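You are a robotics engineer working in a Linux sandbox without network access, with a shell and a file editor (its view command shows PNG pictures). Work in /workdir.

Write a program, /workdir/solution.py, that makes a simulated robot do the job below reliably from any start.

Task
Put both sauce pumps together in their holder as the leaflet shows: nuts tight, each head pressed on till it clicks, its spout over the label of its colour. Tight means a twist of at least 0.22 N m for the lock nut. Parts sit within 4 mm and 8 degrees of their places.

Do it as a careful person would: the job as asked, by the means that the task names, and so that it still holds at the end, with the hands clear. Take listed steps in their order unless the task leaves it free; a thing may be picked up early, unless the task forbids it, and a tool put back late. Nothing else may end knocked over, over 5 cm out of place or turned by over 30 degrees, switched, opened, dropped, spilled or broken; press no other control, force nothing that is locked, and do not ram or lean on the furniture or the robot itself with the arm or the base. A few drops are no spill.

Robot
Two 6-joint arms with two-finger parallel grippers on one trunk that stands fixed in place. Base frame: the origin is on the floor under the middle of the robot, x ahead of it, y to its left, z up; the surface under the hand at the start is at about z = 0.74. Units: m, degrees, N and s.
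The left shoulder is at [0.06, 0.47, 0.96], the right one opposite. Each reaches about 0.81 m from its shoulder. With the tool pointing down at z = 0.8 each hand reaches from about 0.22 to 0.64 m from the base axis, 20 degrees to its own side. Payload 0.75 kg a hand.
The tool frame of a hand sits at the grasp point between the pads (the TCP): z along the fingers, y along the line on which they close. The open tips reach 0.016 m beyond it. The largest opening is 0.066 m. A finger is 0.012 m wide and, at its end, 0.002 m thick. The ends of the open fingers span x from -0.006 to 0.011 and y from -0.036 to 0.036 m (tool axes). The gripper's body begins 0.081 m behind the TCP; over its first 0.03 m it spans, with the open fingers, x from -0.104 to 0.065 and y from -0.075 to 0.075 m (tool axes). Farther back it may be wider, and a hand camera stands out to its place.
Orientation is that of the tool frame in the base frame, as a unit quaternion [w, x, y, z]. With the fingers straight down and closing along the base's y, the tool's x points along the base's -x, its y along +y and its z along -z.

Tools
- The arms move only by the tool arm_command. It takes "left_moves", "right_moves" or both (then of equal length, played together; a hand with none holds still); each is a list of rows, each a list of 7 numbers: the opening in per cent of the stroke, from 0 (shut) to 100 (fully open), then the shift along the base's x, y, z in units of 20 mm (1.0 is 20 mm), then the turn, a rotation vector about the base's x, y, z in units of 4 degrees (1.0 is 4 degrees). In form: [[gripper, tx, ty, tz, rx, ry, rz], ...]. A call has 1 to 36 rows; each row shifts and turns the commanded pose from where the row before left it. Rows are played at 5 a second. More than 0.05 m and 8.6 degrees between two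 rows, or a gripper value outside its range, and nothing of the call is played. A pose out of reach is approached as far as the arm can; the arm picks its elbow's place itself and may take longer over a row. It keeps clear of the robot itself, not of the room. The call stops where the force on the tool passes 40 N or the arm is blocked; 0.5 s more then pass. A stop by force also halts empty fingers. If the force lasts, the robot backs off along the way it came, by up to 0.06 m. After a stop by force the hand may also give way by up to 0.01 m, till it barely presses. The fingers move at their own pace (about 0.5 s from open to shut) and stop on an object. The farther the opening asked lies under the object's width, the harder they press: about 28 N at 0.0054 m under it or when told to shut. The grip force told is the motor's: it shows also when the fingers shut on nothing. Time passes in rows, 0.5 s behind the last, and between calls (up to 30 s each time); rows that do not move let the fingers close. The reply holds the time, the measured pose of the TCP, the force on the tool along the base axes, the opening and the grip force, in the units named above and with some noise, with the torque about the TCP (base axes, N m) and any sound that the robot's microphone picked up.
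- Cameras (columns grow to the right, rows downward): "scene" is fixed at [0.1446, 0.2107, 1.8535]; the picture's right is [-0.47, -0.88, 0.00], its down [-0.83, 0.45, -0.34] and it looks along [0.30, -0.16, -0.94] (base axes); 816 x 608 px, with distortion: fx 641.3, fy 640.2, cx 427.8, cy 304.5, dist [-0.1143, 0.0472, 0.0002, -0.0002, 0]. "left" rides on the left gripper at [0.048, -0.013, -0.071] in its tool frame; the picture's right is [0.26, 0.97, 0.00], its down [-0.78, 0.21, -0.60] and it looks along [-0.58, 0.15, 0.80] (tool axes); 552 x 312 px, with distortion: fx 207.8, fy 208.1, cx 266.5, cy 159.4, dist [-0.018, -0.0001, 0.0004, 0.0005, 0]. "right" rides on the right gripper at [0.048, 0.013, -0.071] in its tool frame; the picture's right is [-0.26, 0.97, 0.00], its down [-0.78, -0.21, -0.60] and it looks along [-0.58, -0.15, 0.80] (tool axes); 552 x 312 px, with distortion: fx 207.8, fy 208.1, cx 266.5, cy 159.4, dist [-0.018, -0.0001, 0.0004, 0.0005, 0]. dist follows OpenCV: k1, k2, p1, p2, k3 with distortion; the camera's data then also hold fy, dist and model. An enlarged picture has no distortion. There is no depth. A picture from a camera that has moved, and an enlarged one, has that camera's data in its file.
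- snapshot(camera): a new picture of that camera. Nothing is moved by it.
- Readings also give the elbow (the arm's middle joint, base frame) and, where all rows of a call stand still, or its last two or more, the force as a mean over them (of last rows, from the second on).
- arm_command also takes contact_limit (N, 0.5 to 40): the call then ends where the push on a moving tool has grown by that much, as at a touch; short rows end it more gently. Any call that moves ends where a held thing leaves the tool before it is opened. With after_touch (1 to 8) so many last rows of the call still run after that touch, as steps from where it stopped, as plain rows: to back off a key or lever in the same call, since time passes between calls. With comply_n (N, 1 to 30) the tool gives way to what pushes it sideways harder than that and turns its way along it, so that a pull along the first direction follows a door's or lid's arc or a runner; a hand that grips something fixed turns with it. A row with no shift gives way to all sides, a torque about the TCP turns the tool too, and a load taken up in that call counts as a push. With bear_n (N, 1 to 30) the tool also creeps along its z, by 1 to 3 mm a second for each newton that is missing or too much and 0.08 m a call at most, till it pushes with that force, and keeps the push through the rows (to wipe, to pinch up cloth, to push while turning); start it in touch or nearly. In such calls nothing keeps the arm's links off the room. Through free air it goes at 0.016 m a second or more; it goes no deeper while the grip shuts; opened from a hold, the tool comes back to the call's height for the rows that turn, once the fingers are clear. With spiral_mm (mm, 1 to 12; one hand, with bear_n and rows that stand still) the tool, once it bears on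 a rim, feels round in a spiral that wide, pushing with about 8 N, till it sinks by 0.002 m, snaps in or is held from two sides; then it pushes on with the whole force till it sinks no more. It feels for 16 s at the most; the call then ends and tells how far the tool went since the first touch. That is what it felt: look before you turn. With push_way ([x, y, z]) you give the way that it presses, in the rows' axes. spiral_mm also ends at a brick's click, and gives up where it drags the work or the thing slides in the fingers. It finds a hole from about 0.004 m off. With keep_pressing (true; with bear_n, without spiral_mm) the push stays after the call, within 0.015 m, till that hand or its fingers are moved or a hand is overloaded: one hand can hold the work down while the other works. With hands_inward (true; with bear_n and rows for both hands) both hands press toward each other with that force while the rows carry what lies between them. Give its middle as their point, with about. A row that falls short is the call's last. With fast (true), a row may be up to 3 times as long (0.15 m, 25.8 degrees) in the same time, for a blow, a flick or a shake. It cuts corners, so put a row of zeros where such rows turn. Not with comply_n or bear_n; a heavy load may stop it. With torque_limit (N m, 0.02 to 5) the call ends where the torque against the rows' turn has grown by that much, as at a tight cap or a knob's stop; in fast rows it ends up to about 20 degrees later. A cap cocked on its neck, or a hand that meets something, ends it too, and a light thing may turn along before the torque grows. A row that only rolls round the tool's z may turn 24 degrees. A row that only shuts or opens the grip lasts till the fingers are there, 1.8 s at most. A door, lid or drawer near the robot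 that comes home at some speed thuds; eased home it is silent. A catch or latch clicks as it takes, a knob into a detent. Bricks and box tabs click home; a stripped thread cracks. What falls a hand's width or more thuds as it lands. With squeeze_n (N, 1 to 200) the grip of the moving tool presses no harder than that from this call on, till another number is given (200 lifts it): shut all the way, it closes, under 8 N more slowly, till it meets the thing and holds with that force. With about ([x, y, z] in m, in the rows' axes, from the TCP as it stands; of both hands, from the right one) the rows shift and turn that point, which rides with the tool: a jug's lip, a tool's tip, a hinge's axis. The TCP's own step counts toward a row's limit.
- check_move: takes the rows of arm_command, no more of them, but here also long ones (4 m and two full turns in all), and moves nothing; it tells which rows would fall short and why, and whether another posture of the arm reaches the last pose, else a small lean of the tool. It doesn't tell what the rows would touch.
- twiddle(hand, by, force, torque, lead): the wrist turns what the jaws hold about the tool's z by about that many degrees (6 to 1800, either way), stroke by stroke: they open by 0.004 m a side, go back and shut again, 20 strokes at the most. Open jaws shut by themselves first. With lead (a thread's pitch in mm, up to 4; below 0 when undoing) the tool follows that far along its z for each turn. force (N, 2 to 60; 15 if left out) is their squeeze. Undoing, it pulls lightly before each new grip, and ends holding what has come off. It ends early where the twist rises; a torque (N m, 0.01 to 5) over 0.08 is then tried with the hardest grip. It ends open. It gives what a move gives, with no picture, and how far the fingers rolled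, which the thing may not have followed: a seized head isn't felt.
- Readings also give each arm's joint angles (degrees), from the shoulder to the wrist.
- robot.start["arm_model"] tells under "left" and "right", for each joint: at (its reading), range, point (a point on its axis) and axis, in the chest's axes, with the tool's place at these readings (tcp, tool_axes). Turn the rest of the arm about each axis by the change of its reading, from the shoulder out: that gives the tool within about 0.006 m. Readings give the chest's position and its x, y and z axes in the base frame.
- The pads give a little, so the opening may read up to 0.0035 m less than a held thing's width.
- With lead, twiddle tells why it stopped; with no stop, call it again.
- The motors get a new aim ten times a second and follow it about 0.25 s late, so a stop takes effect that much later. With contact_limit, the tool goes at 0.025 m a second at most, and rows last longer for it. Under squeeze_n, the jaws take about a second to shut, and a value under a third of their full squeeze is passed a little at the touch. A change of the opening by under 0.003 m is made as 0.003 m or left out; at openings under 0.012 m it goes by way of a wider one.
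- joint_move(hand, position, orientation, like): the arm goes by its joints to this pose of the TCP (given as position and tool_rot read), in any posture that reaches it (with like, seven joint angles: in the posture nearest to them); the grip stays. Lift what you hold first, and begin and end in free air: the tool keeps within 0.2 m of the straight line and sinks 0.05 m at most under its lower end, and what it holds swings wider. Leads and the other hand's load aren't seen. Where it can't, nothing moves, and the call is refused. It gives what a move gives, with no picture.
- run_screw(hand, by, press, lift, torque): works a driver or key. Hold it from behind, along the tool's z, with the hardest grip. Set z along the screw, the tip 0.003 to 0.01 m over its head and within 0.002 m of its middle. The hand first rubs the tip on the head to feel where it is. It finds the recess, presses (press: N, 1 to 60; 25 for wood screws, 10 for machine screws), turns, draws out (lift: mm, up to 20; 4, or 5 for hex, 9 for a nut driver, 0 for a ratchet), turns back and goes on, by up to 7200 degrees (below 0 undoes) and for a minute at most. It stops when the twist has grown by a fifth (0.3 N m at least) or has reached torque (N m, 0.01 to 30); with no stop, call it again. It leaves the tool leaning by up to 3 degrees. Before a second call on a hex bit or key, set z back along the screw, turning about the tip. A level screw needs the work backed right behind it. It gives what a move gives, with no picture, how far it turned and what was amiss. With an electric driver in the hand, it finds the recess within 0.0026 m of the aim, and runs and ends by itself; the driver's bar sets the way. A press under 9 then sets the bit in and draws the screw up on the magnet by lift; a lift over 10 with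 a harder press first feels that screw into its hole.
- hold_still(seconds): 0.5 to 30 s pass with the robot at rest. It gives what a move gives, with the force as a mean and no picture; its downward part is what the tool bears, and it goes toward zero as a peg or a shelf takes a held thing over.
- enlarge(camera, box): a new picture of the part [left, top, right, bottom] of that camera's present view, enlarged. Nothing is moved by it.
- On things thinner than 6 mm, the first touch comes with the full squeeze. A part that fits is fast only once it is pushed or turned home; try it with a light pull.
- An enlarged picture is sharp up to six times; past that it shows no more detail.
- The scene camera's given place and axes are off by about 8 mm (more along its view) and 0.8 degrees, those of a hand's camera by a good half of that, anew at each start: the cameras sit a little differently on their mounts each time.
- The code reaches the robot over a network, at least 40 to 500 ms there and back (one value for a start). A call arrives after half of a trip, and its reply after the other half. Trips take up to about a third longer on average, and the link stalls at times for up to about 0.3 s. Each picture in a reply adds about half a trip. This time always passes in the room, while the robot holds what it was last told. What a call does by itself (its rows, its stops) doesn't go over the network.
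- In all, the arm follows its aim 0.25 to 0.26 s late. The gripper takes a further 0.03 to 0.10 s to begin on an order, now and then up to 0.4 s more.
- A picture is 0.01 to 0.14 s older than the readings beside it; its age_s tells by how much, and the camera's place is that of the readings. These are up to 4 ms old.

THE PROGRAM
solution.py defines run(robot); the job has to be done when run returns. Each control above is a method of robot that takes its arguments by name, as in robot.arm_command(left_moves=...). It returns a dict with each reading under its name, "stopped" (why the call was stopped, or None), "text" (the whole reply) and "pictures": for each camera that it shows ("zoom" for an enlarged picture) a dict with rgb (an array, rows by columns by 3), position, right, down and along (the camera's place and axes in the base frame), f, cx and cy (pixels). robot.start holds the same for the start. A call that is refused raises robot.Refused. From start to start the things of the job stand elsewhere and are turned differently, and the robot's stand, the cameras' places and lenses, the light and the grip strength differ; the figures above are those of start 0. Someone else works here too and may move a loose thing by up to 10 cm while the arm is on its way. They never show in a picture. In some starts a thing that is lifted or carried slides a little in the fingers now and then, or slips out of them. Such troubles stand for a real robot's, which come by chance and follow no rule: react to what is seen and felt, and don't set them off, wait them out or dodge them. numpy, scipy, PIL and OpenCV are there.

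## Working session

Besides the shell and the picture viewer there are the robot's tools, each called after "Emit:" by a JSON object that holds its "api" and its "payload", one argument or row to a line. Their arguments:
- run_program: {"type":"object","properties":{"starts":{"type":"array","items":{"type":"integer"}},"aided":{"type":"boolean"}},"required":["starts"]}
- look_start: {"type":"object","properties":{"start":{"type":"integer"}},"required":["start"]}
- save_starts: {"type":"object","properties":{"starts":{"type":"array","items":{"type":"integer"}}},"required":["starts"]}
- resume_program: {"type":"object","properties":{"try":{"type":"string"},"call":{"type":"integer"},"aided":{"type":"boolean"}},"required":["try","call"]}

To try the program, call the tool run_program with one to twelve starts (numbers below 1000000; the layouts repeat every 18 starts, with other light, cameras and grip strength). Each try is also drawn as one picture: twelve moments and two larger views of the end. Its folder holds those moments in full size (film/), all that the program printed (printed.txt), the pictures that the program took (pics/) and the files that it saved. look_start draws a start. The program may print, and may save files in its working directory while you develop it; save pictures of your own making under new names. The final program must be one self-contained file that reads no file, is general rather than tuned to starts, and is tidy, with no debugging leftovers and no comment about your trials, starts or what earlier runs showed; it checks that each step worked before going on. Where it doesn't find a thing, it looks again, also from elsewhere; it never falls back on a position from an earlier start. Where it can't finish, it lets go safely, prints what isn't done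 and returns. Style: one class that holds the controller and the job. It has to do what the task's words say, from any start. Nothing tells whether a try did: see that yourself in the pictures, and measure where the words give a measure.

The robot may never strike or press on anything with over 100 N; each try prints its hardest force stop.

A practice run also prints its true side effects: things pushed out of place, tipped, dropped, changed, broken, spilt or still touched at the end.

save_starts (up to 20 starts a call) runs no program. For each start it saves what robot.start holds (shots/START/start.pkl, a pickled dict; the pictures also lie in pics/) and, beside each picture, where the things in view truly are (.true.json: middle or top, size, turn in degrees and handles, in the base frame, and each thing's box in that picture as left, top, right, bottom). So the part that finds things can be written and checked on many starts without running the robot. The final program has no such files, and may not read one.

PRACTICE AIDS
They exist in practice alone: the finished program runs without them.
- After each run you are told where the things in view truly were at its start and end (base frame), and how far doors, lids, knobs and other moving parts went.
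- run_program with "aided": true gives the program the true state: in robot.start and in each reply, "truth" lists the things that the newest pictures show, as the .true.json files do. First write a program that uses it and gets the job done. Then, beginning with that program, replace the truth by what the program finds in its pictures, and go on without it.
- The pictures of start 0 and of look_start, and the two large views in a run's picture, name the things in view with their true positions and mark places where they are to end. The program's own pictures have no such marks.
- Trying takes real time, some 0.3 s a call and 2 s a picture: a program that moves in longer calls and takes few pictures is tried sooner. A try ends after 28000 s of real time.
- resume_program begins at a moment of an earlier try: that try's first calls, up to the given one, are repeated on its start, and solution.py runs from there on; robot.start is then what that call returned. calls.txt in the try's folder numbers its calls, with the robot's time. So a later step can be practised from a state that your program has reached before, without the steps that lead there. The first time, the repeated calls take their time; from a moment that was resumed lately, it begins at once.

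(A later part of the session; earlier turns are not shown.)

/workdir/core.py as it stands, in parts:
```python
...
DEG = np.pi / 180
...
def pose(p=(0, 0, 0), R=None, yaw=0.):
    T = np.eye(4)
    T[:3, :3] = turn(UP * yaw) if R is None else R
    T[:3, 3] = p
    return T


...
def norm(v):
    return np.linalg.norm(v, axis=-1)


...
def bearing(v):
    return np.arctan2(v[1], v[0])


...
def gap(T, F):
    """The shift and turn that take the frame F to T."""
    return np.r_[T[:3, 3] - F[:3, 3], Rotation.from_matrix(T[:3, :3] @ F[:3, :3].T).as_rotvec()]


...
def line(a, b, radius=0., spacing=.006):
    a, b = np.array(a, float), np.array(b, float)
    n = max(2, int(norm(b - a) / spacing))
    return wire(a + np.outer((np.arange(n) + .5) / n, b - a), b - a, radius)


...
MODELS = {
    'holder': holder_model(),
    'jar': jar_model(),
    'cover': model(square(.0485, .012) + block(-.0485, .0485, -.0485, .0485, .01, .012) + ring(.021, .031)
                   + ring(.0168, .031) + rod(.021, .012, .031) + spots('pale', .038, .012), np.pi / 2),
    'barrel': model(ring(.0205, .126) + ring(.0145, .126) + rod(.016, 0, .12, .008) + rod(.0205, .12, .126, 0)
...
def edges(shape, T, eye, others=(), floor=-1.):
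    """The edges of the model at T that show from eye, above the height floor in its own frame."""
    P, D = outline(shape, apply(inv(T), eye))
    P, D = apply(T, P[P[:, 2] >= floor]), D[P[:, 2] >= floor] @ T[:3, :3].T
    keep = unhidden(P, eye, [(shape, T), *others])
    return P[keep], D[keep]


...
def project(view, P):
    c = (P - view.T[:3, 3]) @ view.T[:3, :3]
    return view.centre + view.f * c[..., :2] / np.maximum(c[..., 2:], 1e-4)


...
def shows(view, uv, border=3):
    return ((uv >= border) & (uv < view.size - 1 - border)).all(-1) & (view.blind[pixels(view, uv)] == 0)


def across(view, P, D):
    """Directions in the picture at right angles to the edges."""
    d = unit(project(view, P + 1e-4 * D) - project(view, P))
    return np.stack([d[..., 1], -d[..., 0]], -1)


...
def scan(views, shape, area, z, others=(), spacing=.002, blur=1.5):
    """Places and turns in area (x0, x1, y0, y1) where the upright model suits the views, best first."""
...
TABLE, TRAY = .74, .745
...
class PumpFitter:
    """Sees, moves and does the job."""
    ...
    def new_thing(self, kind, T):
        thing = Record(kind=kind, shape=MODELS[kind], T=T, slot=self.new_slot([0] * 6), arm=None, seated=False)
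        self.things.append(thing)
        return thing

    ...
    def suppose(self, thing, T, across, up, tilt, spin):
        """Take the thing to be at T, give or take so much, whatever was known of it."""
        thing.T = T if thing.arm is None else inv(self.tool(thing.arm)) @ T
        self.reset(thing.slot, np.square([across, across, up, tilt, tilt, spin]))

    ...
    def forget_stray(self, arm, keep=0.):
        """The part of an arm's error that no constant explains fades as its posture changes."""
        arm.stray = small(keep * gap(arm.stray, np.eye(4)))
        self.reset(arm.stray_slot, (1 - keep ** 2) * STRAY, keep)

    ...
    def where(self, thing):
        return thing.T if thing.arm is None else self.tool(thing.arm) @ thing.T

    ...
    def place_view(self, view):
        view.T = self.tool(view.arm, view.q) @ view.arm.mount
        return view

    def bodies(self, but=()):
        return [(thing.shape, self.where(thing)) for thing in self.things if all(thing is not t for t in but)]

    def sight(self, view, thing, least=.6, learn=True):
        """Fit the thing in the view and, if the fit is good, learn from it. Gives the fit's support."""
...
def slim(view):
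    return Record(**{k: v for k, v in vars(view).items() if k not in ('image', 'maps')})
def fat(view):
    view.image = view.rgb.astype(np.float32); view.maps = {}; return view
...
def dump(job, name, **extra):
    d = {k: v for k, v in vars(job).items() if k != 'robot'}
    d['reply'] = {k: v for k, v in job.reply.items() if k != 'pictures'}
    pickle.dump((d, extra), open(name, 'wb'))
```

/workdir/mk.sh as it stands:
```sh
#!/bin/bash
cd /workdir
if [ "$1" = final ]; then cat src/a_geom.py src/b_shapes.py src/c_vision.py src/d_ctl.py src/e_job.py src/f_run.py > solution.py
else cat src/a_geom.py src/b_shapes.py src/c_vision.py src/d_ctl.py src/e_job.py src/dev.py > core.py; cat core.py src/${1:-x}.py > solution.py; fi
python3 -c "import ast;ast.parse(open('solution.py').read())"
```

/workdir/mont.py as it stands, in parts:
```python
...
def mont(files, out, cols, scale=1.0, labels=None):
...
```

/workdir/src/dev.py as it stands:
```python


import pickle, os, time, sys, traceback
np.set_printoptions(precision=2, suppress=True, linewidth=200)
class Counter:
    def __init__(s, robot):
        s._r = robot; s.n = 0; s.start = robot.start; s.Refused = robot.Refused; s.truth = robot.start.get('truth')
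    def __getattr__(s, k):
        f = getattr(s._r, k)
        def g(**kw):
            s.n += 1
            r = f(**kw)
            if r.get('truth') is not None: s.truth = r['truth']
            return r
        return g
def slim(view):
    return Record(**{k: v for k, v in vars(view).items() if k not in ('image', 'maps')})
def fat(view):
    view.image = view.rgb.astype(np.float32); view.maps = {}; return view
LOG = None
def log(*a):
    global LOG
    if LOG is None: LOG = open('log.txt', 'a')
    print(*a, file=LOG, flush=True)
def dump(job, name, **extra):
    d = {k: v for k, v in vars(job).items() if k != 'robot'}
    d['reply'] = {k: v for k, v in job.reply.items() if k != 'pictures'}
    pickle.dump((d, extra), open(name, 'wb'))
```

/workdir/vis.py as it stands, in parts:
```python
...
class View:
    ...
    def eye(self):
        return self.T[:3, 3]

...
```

View /workdir/start0/pics/000_scene.png

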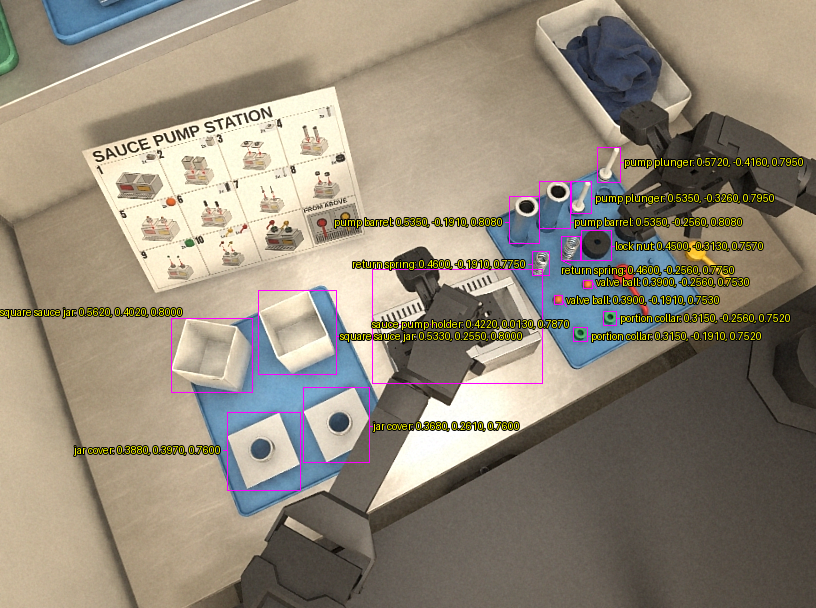

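```bash
cd /workdir && ls runs runs/011_start0 runs/006* v; cat mont.py; cat shots/0/pics/*scene*.true.json | head -c 5000
```

```text
runs:
001_start0
004_start0
005_start0
006_start0
007_start0
007_start7
008_start0
009_start0
010_start0
011_start0
012_start0
012_start21
013_start21
014_start21
015_start21
016_start21

runs/006_start0:
calls.txt
data.pkl
film
film.png
log.txt
pics
printed.txt
solution.py

runs/011_start0:
calls.txt
film
film.png
log.txt
pics
printed.txt
solution.py
survey.pkl

v:
a.png
b.png
c.png
d.png
import sys, numpy as np
from PIL import Image, ImageDraw
def mont(files, out, cols, scale=1.0, labels=None):
    ims=[Image.open(f).convert('RGB') if isinstance(f,str) else Image.fromarray(f) for f in files]
    ims=[i.resize((int(i.width*scale),int(i.height*scale)),Image.LANCZOS) if scale!=1 else i for i in ims]
    w=max(i.width for i in ims); h=max(i.height for i in ims)
    rows=(len(ims)+cols-1)//cols
    M=Image.new('RGB',(w*cols,h*rows))
    d=ImageDraw.Draw(M)
    for k,i in enumerate(ims):
        M.paste(i,((k%cols)*w,(k//cols)*h))
        l = labels[k] if labels else (files[k][-32:] if isinstance(files[k],str) else str(k))
        d.text(((k%cols)*w+3,(k//cols)*h+3),l,fill=(255,255,0))
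    M.save(out)
if __name__=='__main__':
    mont(sys.argv[4:],sys.argv[1],int(sys.argv[2]),float(sys.argv[3]))
{"time_s": 0.0, "things": [{"name": "sauce pump holder", "centre": [0.422, 0.013, 0.787], "size": [0.244, 0.177, 0.095], "yaw": 85.0, "tilt": 0, "foot_top_z": [0.74, 0.835], "box": [372, 269, 542, 383]}, {"name": "square sauce jar", "centre": [0.562, 0.402, 0.8], "size": [0.091, 0.091, 0.11], "yaw": 143.0, "tilt": 0, "foot_top_z": [0.745, 0.855], "box": [171, 318, 252, 392]}, {"name": "jar cover", "centre": [0.388, 0.397, 0.76], "size": [0.097, 0.097, 0.031], "yaw": -92.0, "tilt": 0, "foot_top_z": [0.745, 0.776], "box": [227, 412, 300, 490]}, {"name": "pump barrel", "centre": [0.535, -0.191, 0.808], "size": [0.041, 0.041, 0.126], "yaw": -90.0, "tilt": 0, "foot_top_z": [0.745, 0.871], "box": [509, 196, 539, 243]}, {"name": "pump plunger", "centre": [0.535, -0.326, 0.795], "size": [0.025, 0.025, 0.1], "yaw": -90.0, "tilt": 0, "foot_top_z": [0.745, 0.845], "box": [571, 181, 591, 213]}, {"name": "return spring", "centre": [0.46, -0.191, 0.775], "size": [0.024, 0.024, 0.06], "yaw": -90.0, "tilt": 0, "foot_top_z": [0.745, 0.805], "box": [532, 251, 549, 275]}, {"name": "valve ball", "centre": [0.39, -0.191, 0.753], "size": [0.016, 0.016, 0.016], "yaw": -90.0, "tilt": 0, "foot_top_z": [0.745, 0.761], "box": [554, 295, 562, 304]}, {"name": "portion collar", "centre": [0.315, -0.191, 0.752], "size": [0.022, 0.022, 0.014], "yaw": -90.0, "tilt": 0, "foot_top_z": [0.745, 0.759], "box": [573, 327, 587, 341]}, {"name": "square sauce jar", "centre": [0.533, 0.255, 0.8], "size": [0.091, 0.091, 0.11], "yaw": -92.0, "tilt": 0, "foot_top_z": [0.745, 0.855], "box": [258, 290, 336, 374]}, {"name": "jar cover", "centre": [0.368, 0.261, 0.76], "size": [0.097, 0.097, 0.031], "yaw": 179.0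, "tilt": 0, "foot_top_z": [0.745, 0.776], "box": [303, 387, 369, 462]}, {"name": "pump barrel", "centre": [0.535, -0.256, 0.808], "size": [0.041, 0.041, 0.126], "yaw": -90.0, "tilt": 0, "foot_top_z": [0.745, 0.871], "box": [539, 181, 570, 228]}, {"name": "pump plunger", "centre": [0.572, -0.416, 0.795], "size": [0.025, 0.025, 0.1], "yaw": -75.0, "tilt": 0, "foot_top_z": [0.745, 0.845], "box": [597, 147, 620, 182]}, {"name": "return spring", "centre": [0.46, -0.256, 0.775], "size": [0.024, 0.024, 0.06], "yaw": -90.0, "tilt": 0, "foot_top_z": [0.745, 0.805], "box": [561, 236, 580, 260]}, {"name": "valve ball", "centre": [0.39, -0.256, 0.753], "size": [0.016, 0.016, 0.016], "yaw": -90.0, "tilt": 0, "foot_top_z": [0.745, 0.761], "box": [583, 280, 592, 288]}, {"name": "portion collar", "centre": [0.315, -0.256, 0.752], "size": [0.022, 0.022, 0.014], "yaw": -90.0, "tilt": 0, "foot_top_z": [0.745, 0.759], "box": [603, 311, 616, 325]}, {"name": "lock nut", "centre": [0.45, -0.313, 0.757], "size": [0.052, 0.052, 0.025], "yaw": -90.0, "tilt": 0, "foot_top_z": [0.745, 0.77], "box": [581, 230, 611, 260]}]}
```

```bash
cd /workdir && ls runs/006_start0/pics | head -80; ./mk.sh; cat > t1.py <<'E'
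from core import *
from mont import mont
d,e=pickle.load(open('runs/013_start21/survey.pkl','rb'))
mont([v.rgb[::-1,::-1].copy() for v in e['views']],'v/a.png',3)
E
python3 t1.py
```

```text
000_left.json
000_left.png
000_right.json
000_right.png
000_scene.json
000_scene.png
004_zoom.json
004_zoom.png
005_zoom.json
005_zoom.png
006_zoom.json
006_zoom.png
007_zoom.json
007_zoom.png
008_zoom.json
008_zoom.png
009_zoom.json
009_zoom.png
010_zoom.json
010_zoom.png
011_zoom.json
011_zoom.png
012_zoom.json
012_zoom.png
013_zoom.json
013_zoom.png
014_zoom.json
014_zoom.png
019_zoom.json
019_zoom.png
020_zoom.json
020_zoom.png
021_zoom.json
021_zoom.png
022_zoom.json
022_zoom.png
023_zoom.json
023_zoom.png
024_zoom.json
024_zoom.png
026_zoom.json
026_zoom.png
028_zoom.json
028_zoom.png
029_zoom.json
029_zoom.png
030_zoom.json
030_zoom.png
031_zoom.json
031_zoom.png
033_zoom.json
033_zoom.png
034_zoom.json
034_zoom.png
038_zoom.json
038_zoom.png
039_zoom.json
039_zoom.png
045_zoom.json
045_zoom.png
046_zoom.json
046_zoom.png
047_zoom.json
047_zoom.png
048_zoom.json
048_zoom.png
052_zoom.json
052_zoom.png
053_zoom.json
053_zoom.png
056_zoom.json
056_zoom.png
057_zoom.json
057_zoom.png
```

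View /workdir/v/a.png

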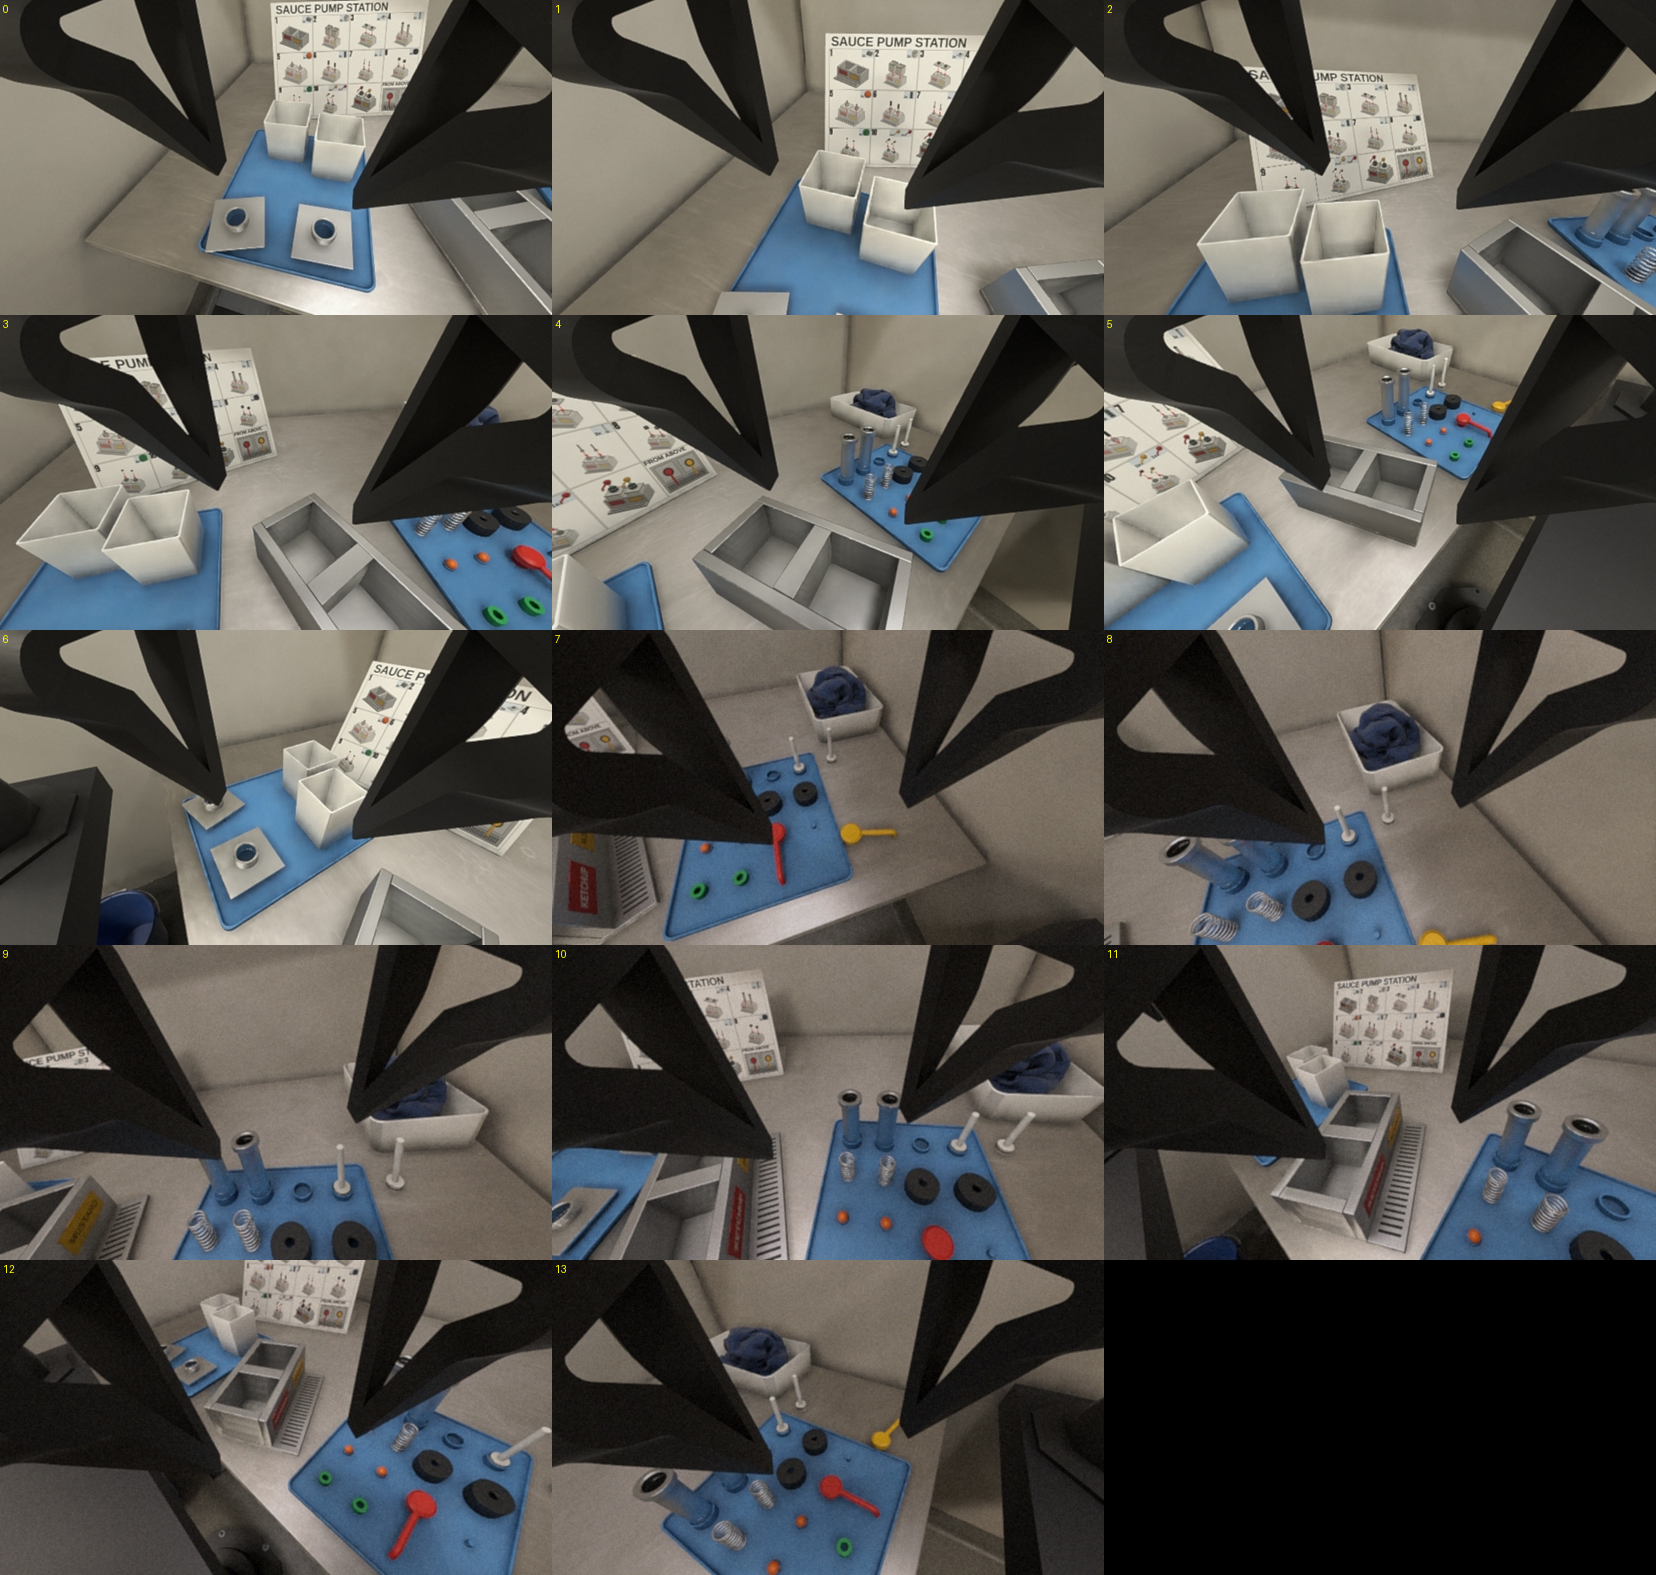

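```bash
cd /workdir && cat >> src/dev.py <<'E'
def load(name, robot=None):
    d, extra = pickle.load(open(name, 'rb'))
    job = PumpFitter.__new__(PumpFitter); vars(job).update(d); job.robot = robot
    for t in job.things: t.shape = MODELS[t.kind]
    return job, extra
def drawn(job, view, things=None, scale=2, flip=True):
    job.place_view(view)
    im = cv2.resize(view.rgb, None, fx=scale, fy=scale, interpolation=cv2.INTER_CUBIC)
    for t in (job.things if things is None else things):
        P, D = edges(t.shape, job.where(t), view.T[:3, 3], job.bodies([t]))
        if not len(P): continue
        uv = project(view, P); n = across(view, P, D); ok = shows(view, uv, 0)
        for p, m in zip((uv[ok] + .5) * scale - .5, n[ok]):
            d = np.array([-m[1], m[0]]) * 1.2
            cv2.line(im, tuple(np.round((p - d) * 16).astype(int)), tuple(np.round((p + d) * 16).astype(int)), (255, 0, 255), 1, cv2.LINE_AA, 4)
    return im[::-1, ::-1].copy() if flip else im
E
./mk.sh; cat > t1.py <<'E'
from core import *
from mont import mont
import copy
job,e=load(sys.argv[1])
views=[fat(v) for v in e['views']]
for k,v in enumerate(views):
    job.place_view(v)
    t=time.time()
    c=scan([v],MODELS['holder'],(.33,.62,-.14,.20),TABLE,spacing=.006,blur=4.)
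    print(k,'%.1fs'%(time.time()-t),[(round(m,2),*np.round(T[:2,3],3).tolist(),round(bearing(T[:,0])/DEG)) for m,T in c[:3]])
E
python3 t1.py runs/013_start21/survey.pkl | sed 's/np.float64//g'; grep -o '"sauce pump holder[^}]*' shots/3/pics/*scene*.true.json
```

```text
0 3.2s [((0.51), 0.663, 0.229, 96), ((0.48), 0.621, 0.241, 180), ((0.46), 0.555, 0.235, 92)]
1 3.0s [((0.33), 0.567, 0.235, 96), ((0.32), 0.627, 0.241, 180), ((0.3), 0.471, 0.241, 88)]
2 4.1s [((0.5), 0.435, 0.067, 28), ((0.38), 0.651, 0.235, 8), ((0.37), 0.663, 0.223, 0)]
3 4.8s [((0.58), 0.423, 0.073, 24), ((0.44), 0.525, 0.121, 24), ((0.41), 0.441, 0.151, 116)]
4 5.2s [((0.58), 0.423, 0.079, 24), ((0.44), 0.663, 0.205, 108), ((0.43), 0.663, 0.241, 100)]
5 5.1s [((0.6), 0.417, 0.079, 28), ((0.47), 0.429, 0.067, 24), ((0.43), 0.393, 0.001, 116)]
6 3.5s [((0.37), 0.495, 0.043, 116), ((0.32), 0.555, 0.235, 96), ((0.32), 0.591, 0.115, -52)]
7 2.0s [((0.26), 0.435, 0.067, 28), ((0.26), 0.357, -0.101, -172), ((0.25), 0.489, -0.041, -152)]
8 2.0s [((0.27), 0.531, -0.083, 48), ((0.27), 0.579, -0.119, 36), ((0.27), 0.561, -0.101, 40)]
9 4.4s [((0.3), 0.519, 0.091, -160), ((0.29), 0.585, -0.113, 28), ((0.29), 0.519, -0.089, 120)]
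10 4.6s [((0.49), 0.429, 0.067, 24), ((0.45), 0.405, 0.055, 28), ((0.42), 0.375, 0.043, 24)]
11 5.3s [((0.57), 0.435, 0.073, 28), ((0.45), 0.663, 0.241, 128), ((0.44), 0.627, 0.181, -148)]
12 5.2s [((0.58), 0.429, 0.073, 28), ((0.51), 0.351, 0.103, 116), ((0.47), 0.375, 0.055, 120)]
13 1.7s [((0.23), 0.621, -0.059, 4), ((0.23), 0.561, -0.035, 88), ((0.22), 0.615, -0.089, 0)]
"sauce pump holder", "centre": [0.444, 0.054, 0.787], "size": [0.244, 0.177, 0.095], "yaw": 24.0, "tilt": 0, "foot_top_z": [0.74, 0.835], "box": [379, 281, 520, 373]
```

```bash
cd /workdir && cat > t1.py <<'E'
from core import *
from mont import mont
import copy
job,e=load(sys.argv[1])
views=[fat(v) for v in e['views']]
def remember(self):
    return self.doubt.copy(), [(r, {k: copy.copy(v) for k, v in vars(r).items()}) for r in (self.left, self.right, *self.things)]
def recall(self, saved):
    self.doubt = saved[0].copy()
    for r, d in saved[1]: vars(r).update({k: copy.copy(v) for k, v in d.items()})
h=job.new_thing('holder',np.eye(4))
c=[]
for k in (3,4,5,11,12):
    v=job.place_view(views[k])
    c+=[(m,T,k) for m,T in scan([v],MODELS['holder'],(.33,.60,-.10,.17),TABLE,spacing=.006,blur=4.)[:2]]
c.sort(key=lambda x:-x[0])
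s0=remember(job); res=[]
for m,T,k in c[:3]:
  for flip in (0,np.pi):
    recall(job,s0); t=time.time()
    job.suppose(h,T@pose(yaw=flip),.02,.0005,.001,5*DEG)
    order=sorted(range(len(views)),key=lambda i:(views[i].arm is not views[k].arm, norm(views[i].q-views[k].q)))
    sup=np.zeros(len(views))
    for i in order:
        job.forget_stray(views[i].arm); sup[i]=job.sight(views[i],h)
    print(round(m,2),k,'%.1fs'%(time.time()-t),sup,sup.sum().round(2),(h.T[:3,3]*1000).round(1),round(bearing(h.T[:,0])/DEG,1))
    res.append((sup.sum(),remember(job)))
recall(job,max(res,key=lambda r:r[0])[1])
for a in (job.left,job.right): print(a.name,a.offsets/DEG,np.sqrt(np.diag(job.doubt)[a.offset_slot])/DEG, gap(a.mount,a.given_mount)*[1e3,1e3,1e3,57,57,57])
mont([drawn(job,views[i]) for i in (2,3,5,10,11,12)],'v/a.png',2,.8)
dump(job,sys.argv[2],views=[slim(v) for v in views])
E
python3 t1.py runs/013_start21/survey.pkl s21.pkl
```

```text
0.6 4 0.8s [0.99 0.98 0.95 0.99 0.99 0.97 1.   0.68 0.   0.82 0.97 0.93 0.9  0.  ] 11.16 [434.9  79.1 739.9] 24.0
0.6 4 0.4s [0.75 0.82 0.9  0.87 0.96 0.74 0.7  0.81 0.   0.93 0.96 0.89 0.9  0.  ] 10.23 [435.8  79.4 740. ] -155.8
0.6 12 0.5s [0.99 0.97 0.95 0.99 0.99 0.98 1.   0.67 0.   0.82 0.98 0.93 0.9  0.  ] 11.14 [434.1  79.5 739.9] 24.2
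0.6 12 0.4s [0.75 0.83 0.9  0.87 0.96 0.74 0.7  0.84 0.   0.94 0.94 0.89 0.89 0.  ] 10.24 [436.4  80.  740. ] -155.7
0.59 5 0.4s [0.99 0.98 0.95 0.99 0.99 0.98 1.   0.67 0.   0.82 0.97 0.93 0.9  0.  ] 11.15 [434.   79.3 739.9] 24.1
0.59 5 0.4s [0.75 0.82 0.9  0.87 0.96 0.74 0.7  0.8  0.   0.93 0.96 0.88 0.89 0.  ] 10.2 [436.3  80.  740. ] -155.7
left [ 1.14  0.44 -1.54 -3.33  1.14  0.98] [0.3  0.61 0.85 0.21 0.36 0.32] [-0.33 -0.41  2.72 -0.1  -0.05 -0.  ]
right [-0.76 -0.64 -0.68  1.63  1.38  0.54] [0.27 0.74 0.95 0.27 0.53 0.36] [-2.97  0.38  2.6  -0.35  0.11  0.71]
```

View /workdir/v/a.png

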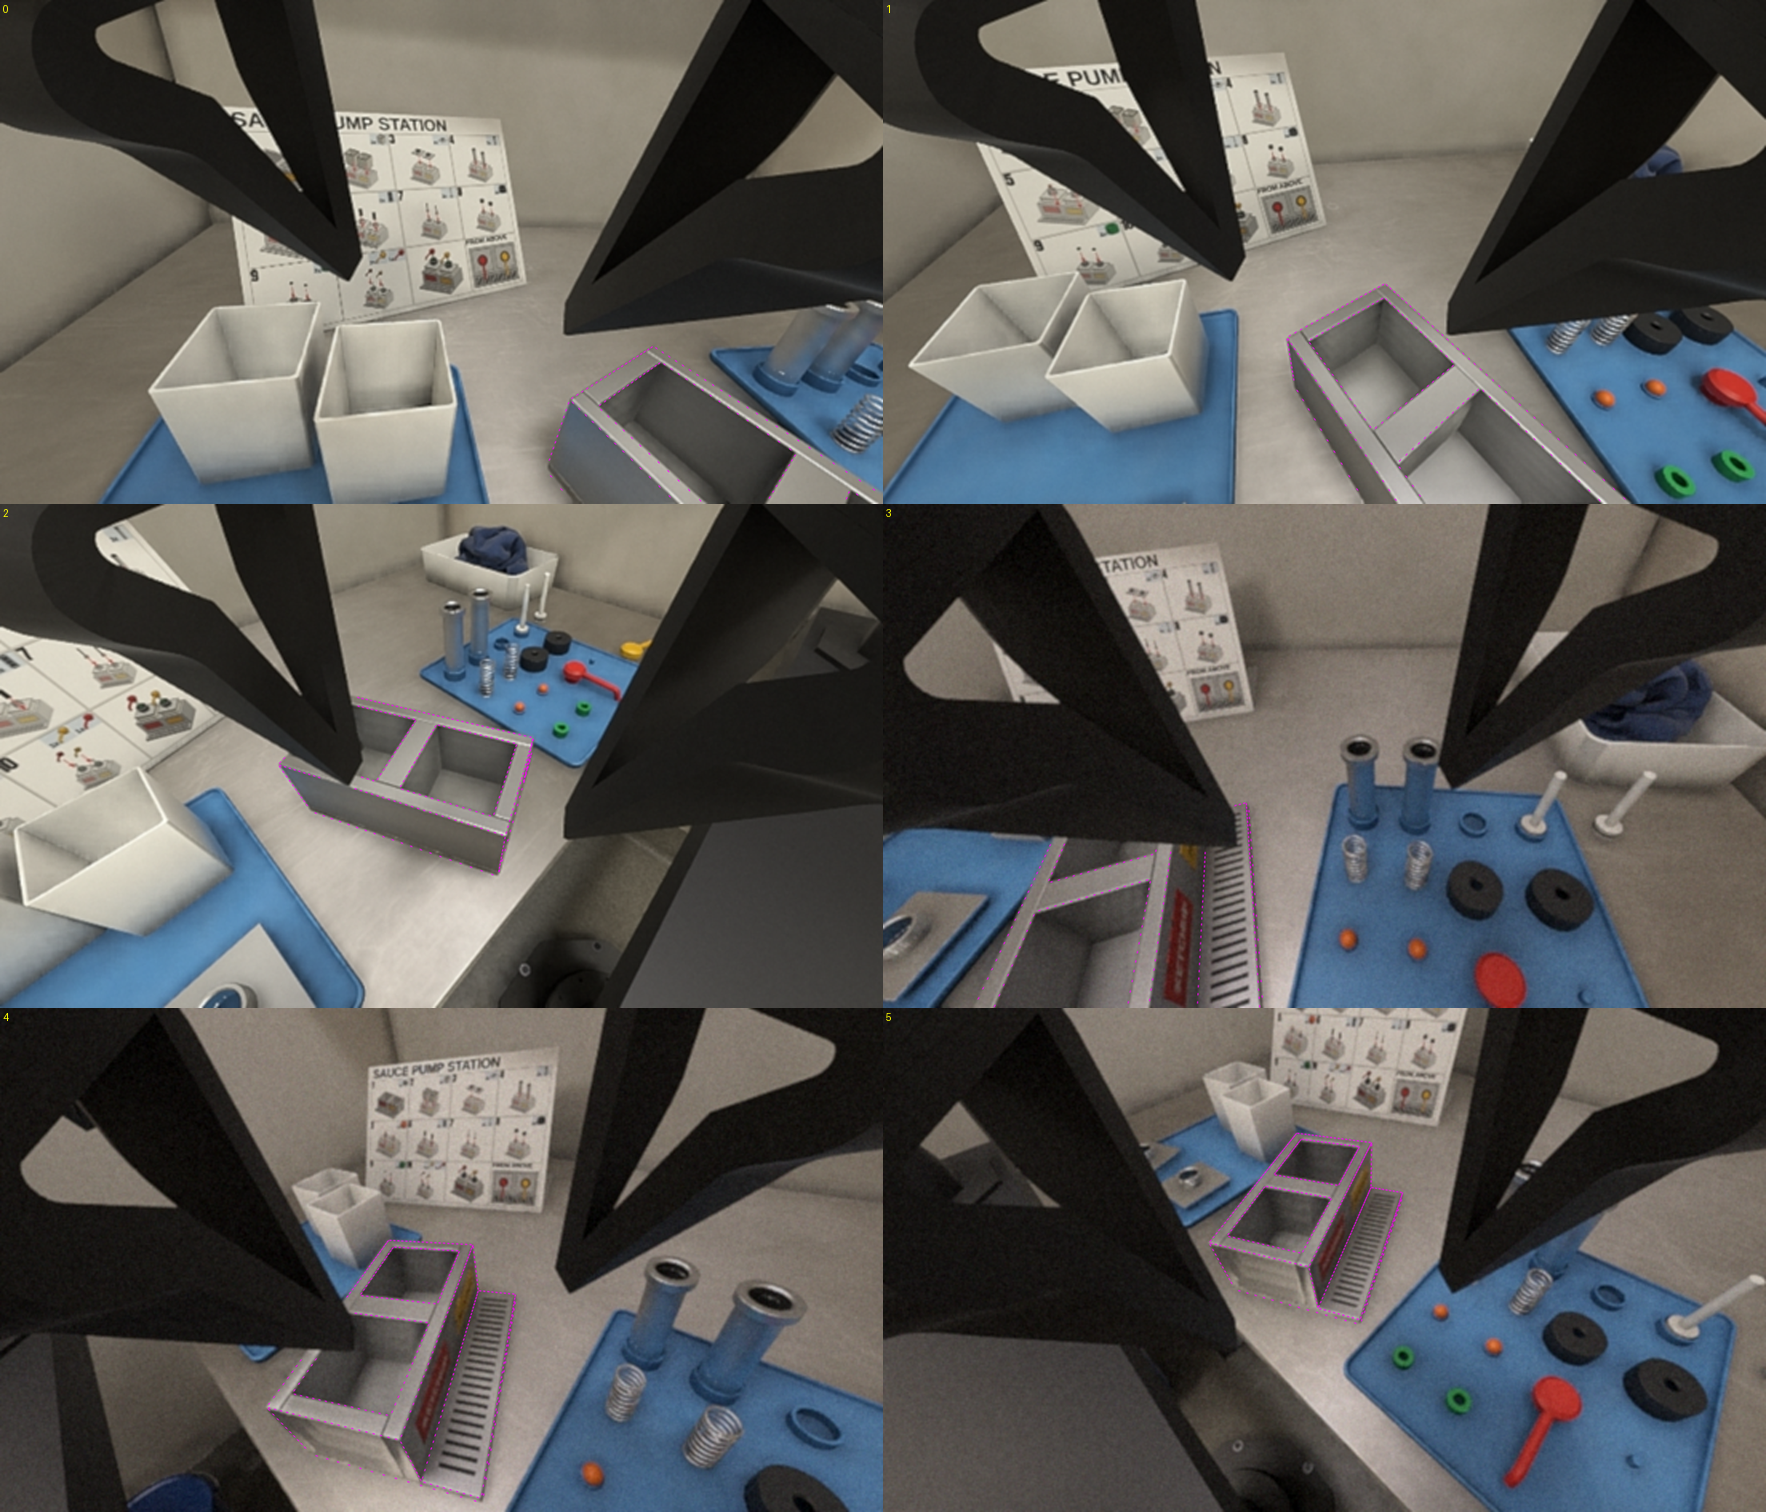

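```bash
cd /workdir && python3 t1.py runs/011_start0/survey.pkl s0.pkl | tail -8; cat > t2.py <<'E'
from core import *
from mont import mont
import json,glob
job,e=load(sys.argv[1])
views=[job.place_view(fat(v)) for v in e['views']]
tr=json.load(open(glob.glob('shots/%s/pics/*scene*.true.json'%sys.argv[2])[0]))['things']
NAMES={'jar':'square sauce jar','cover':'jar cover','barrel':'pump barrel','ball':'valve ball','spring':'return spring','plunger':'pump plunger','nut':'lock nut','collar':'portion collar'}
for kind in ['jar','cover','barrel','nut','ball','collar','red head','yellow head','plunger','spring']:
    t=time.time()
    arm=job.left if kind in('jar','cover') else job.right
    vs=[v for v in views if v.arm is arm]
    area=(.26,.68,.14,.58) if arm is job.left else (.24,.70,-.60,-.10)
    c=scan(vs,MODELS[kind],area,TRAY,job.bodies(),spacing=.004 if arm is job.left else .002,blur=2.5 if arm is job.left else 1.5)
    print(kind,'%.1fs'%(time.time()-t),' '.join('%.2f(%d,%d,%d)'%(m,*(T[:2,3]*1000),bearing(T[:,0])/DEG) for m,T in c[:5]),'| true',[(*x['centre'][:2],x['yaw']) for x in tr if x['name']==NAMES.get(kind)])
E
python3 t2.py s21.pkl 3;python3 t2.py s0.pkl 0
```

```text
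0.62 12 0.7s [0.92 0.   0.89 0.97 0.97 0.97 0.99 0.85 0.   0.99 0.93 0.94 0.9  0.  ] 10.32 [397.5  11.7 739.9] 84.3
0.62 12 0.3s [0.83 0.   0.98 0.99 0.89 0.82 0.97 0.88 0.   1.   0.96 0.87 0.79 0.  ] 10.01 [397.7  11.2 739.9] -95.9
0.61 4 0.5s [0.93 0.   0.92 0.97 0.98 0.96 0.99 0.86 0.   0.99 0.93 0.94 0.9  0.  ] 10.36 [398.4  12.  739.9] 84.3
0.61 4 0.4s [0.84 0.   0.98 0.99 0.89 0.82 0.98 0.88 0.   1.   0.95 0.86 0.79 0.  ] 9.99 [398.5  11.5 739.9] -95.9
0.59 11 0.4s [0.92 0.   0.89 0.97 0.97 0.96 0.99 0.85 0.   0.99 0.93 0.94 0.9  0.  ] 10.32 [398.   11.8 739.9] 84.3
0.59 11 0.4s [0.83 0.   0.98 0.99 0.89 0.82 0.96 0.88 0.   1.   0.95 0.86 0.79 0.  ] 9.97 [398.7  11.8 739.9] -95.8
left [ 1.36 -0.02 -0.53 -2.87 -1.16  0.91] [0.28 0.67 0.88 0.2  0.36 0.33] [ 5.92  0.44 -4.9  -0.14  0.17  0.12]
right [ 0.58 -0.54 -0.51 -3.4   1.64  0.46] [0.29 0.68 0.89 0.25 0.43 0.36] [-4.6  -3.69  9.75  0.06  0.43  0.17]
jar 11.0s 0.84(553,326,0) 0.75(582,438,5) 0.53(586,422,11) 0.51(641,354,11) 0.49(669,438,11) | true [(0.578, 0.434, -176.0), (0.547, 0.324, -88.0)]
cover 9.8s 0.77(378,326,5) 0.70(362,478,16) 0.37(549,142,11) 0.35(681,390,88) 0.32(686,350,5) | true [(0.36, 0.476, 109.0), (0.377, 0.324, 94.0)]
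barrel 1.9s 0.57(586,-142,0) 0.53(586,-206,0) 0.15(626,-416,0) 0.14(327,-94,0) 0.13(626,-388,0) | true [(0.585, -0.141, -90.0), (0.585, -0.206, -90.0)]
nut 0.3s 0.70(501,-342,0) 0.67(501,-264,0) 0.10(509,-360,0) 0.09(479,-336,0) 0.09(479,-264,0) | true [(0.5, -0.263, -90.0)]
ball 0.2s 0.75(440,-140,0) 0.70(440,-206,0) | true [(0.44, -0.141, -90.0), (0.44, -0.206, -90.0)]
collar 0.3s 0.71(365,-206,0) 0.64(365,-140,0) | true [(0.365, -0.141, -90.0), (0.365, -0.206, -90.0)]
red head 39.1s 0.58(423,-272,180) 0.17(327,-270,-4) 0.14(349,-272,0) 0.07(363,-260,-4) 0.07(386,-258,-32) | true []
yellow head 39.3s 0.65(379,-404,-104) 0.22(351,-502,72) 0.16(349,-468,56) 0.11(351,-450,43) 0.10(369,-470,88) | true []
plunger 1.2s 0.69(590,-424,0) 0.67(584,-342,0) 0.29(575,-422,0) 0.29(501,-206,0) 0.25(656,-583,0) | true [(0.596, -0.426, -125.0), (0.585, -0.341, -90.0)]
spring 37.4s 0.42(363,-206,-176) 0.36(513,-140,-126) 0.33(511,-206,116) 0.32(580,-278,150) 0.32(363,-142,33) | true [(0.51, -0.141, -90.0), (0.51, -0.206, -90.0)]
jar 11.3s 0.82(570,398,52) 0.80(538,250,87) 0.50(649,266,87) 0.48(657,310,81) 0.48(629,266,0) | true [(0.562, 0.402, 143.0), (0.533, 0.255, -92.0)]
cover 9.6s 0.78(394,394,88) 0.76(370,258,0) 0.35(390,378,82) 0.34(673,326,0) 0.34(549,258,0) | true [(0.388, 0.397, -92.0), (0.368, 0.261, 179.0)]
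barrel 1.9s 0.57(536,-262,0) 0.54(536,-196,0) 0.15(642,-472,0) 0.15(584,-458,0) 0.15(436,-102,0) | true [(0.535, -0.191, -90.0), (0.535, -0.256, -90.0)]
nut 0.3s 0.69(448,-396,0) 0.63(448,-318,0) 0.19(715,-552,0) 0.11(454,-412,0) 0.09(431,-388,0) | true [(0.45, -0.313, -90.0)]
ball 0.2s 0.65(390,-194,0) 0.64(390,-260,0) | true [(0.39, -0.191, -90.0), (0.39, -0.256, -90.0)]
collar 0.2s 0.69(317,-194,0) 0.66(315,-260,0) | true [(0.315, -0.191, -90.0), (0.315, -0.256, -90.0)]
red head 41.4s 0.55(371,-326,180) 0.17(263,-322,-4) 0.17(386,-324,-176) 0.13(285,-332,8) 0.13(303,-318,-12) | true []
yellow head 40.8s 0.56(345,-478,-160) 0.22(281,-490,0) 0.18(333,-492,-172) 0.16(271,-504,15) 0.15(287,-506,31) | true []
plunger 1.4s 0.69(532,-330,0) 0.68(569,-420,0) 0.28(319,-102,0) 0.28(452,-196,0) 0.27(448,-120,0) | true [(0.535, -0.326, -90.0), (0.572, -0.416, -75.0)]
spring 39.4s 0.77(390,-112,-176) 0.72(409,-114,100) 0.71(390,-96,-159) 0.69(429,-100,0) 0.68(409,-98,133) | true [(0.46, -0.191, -90.0), (0.46, -0.256, -90.0)]
```

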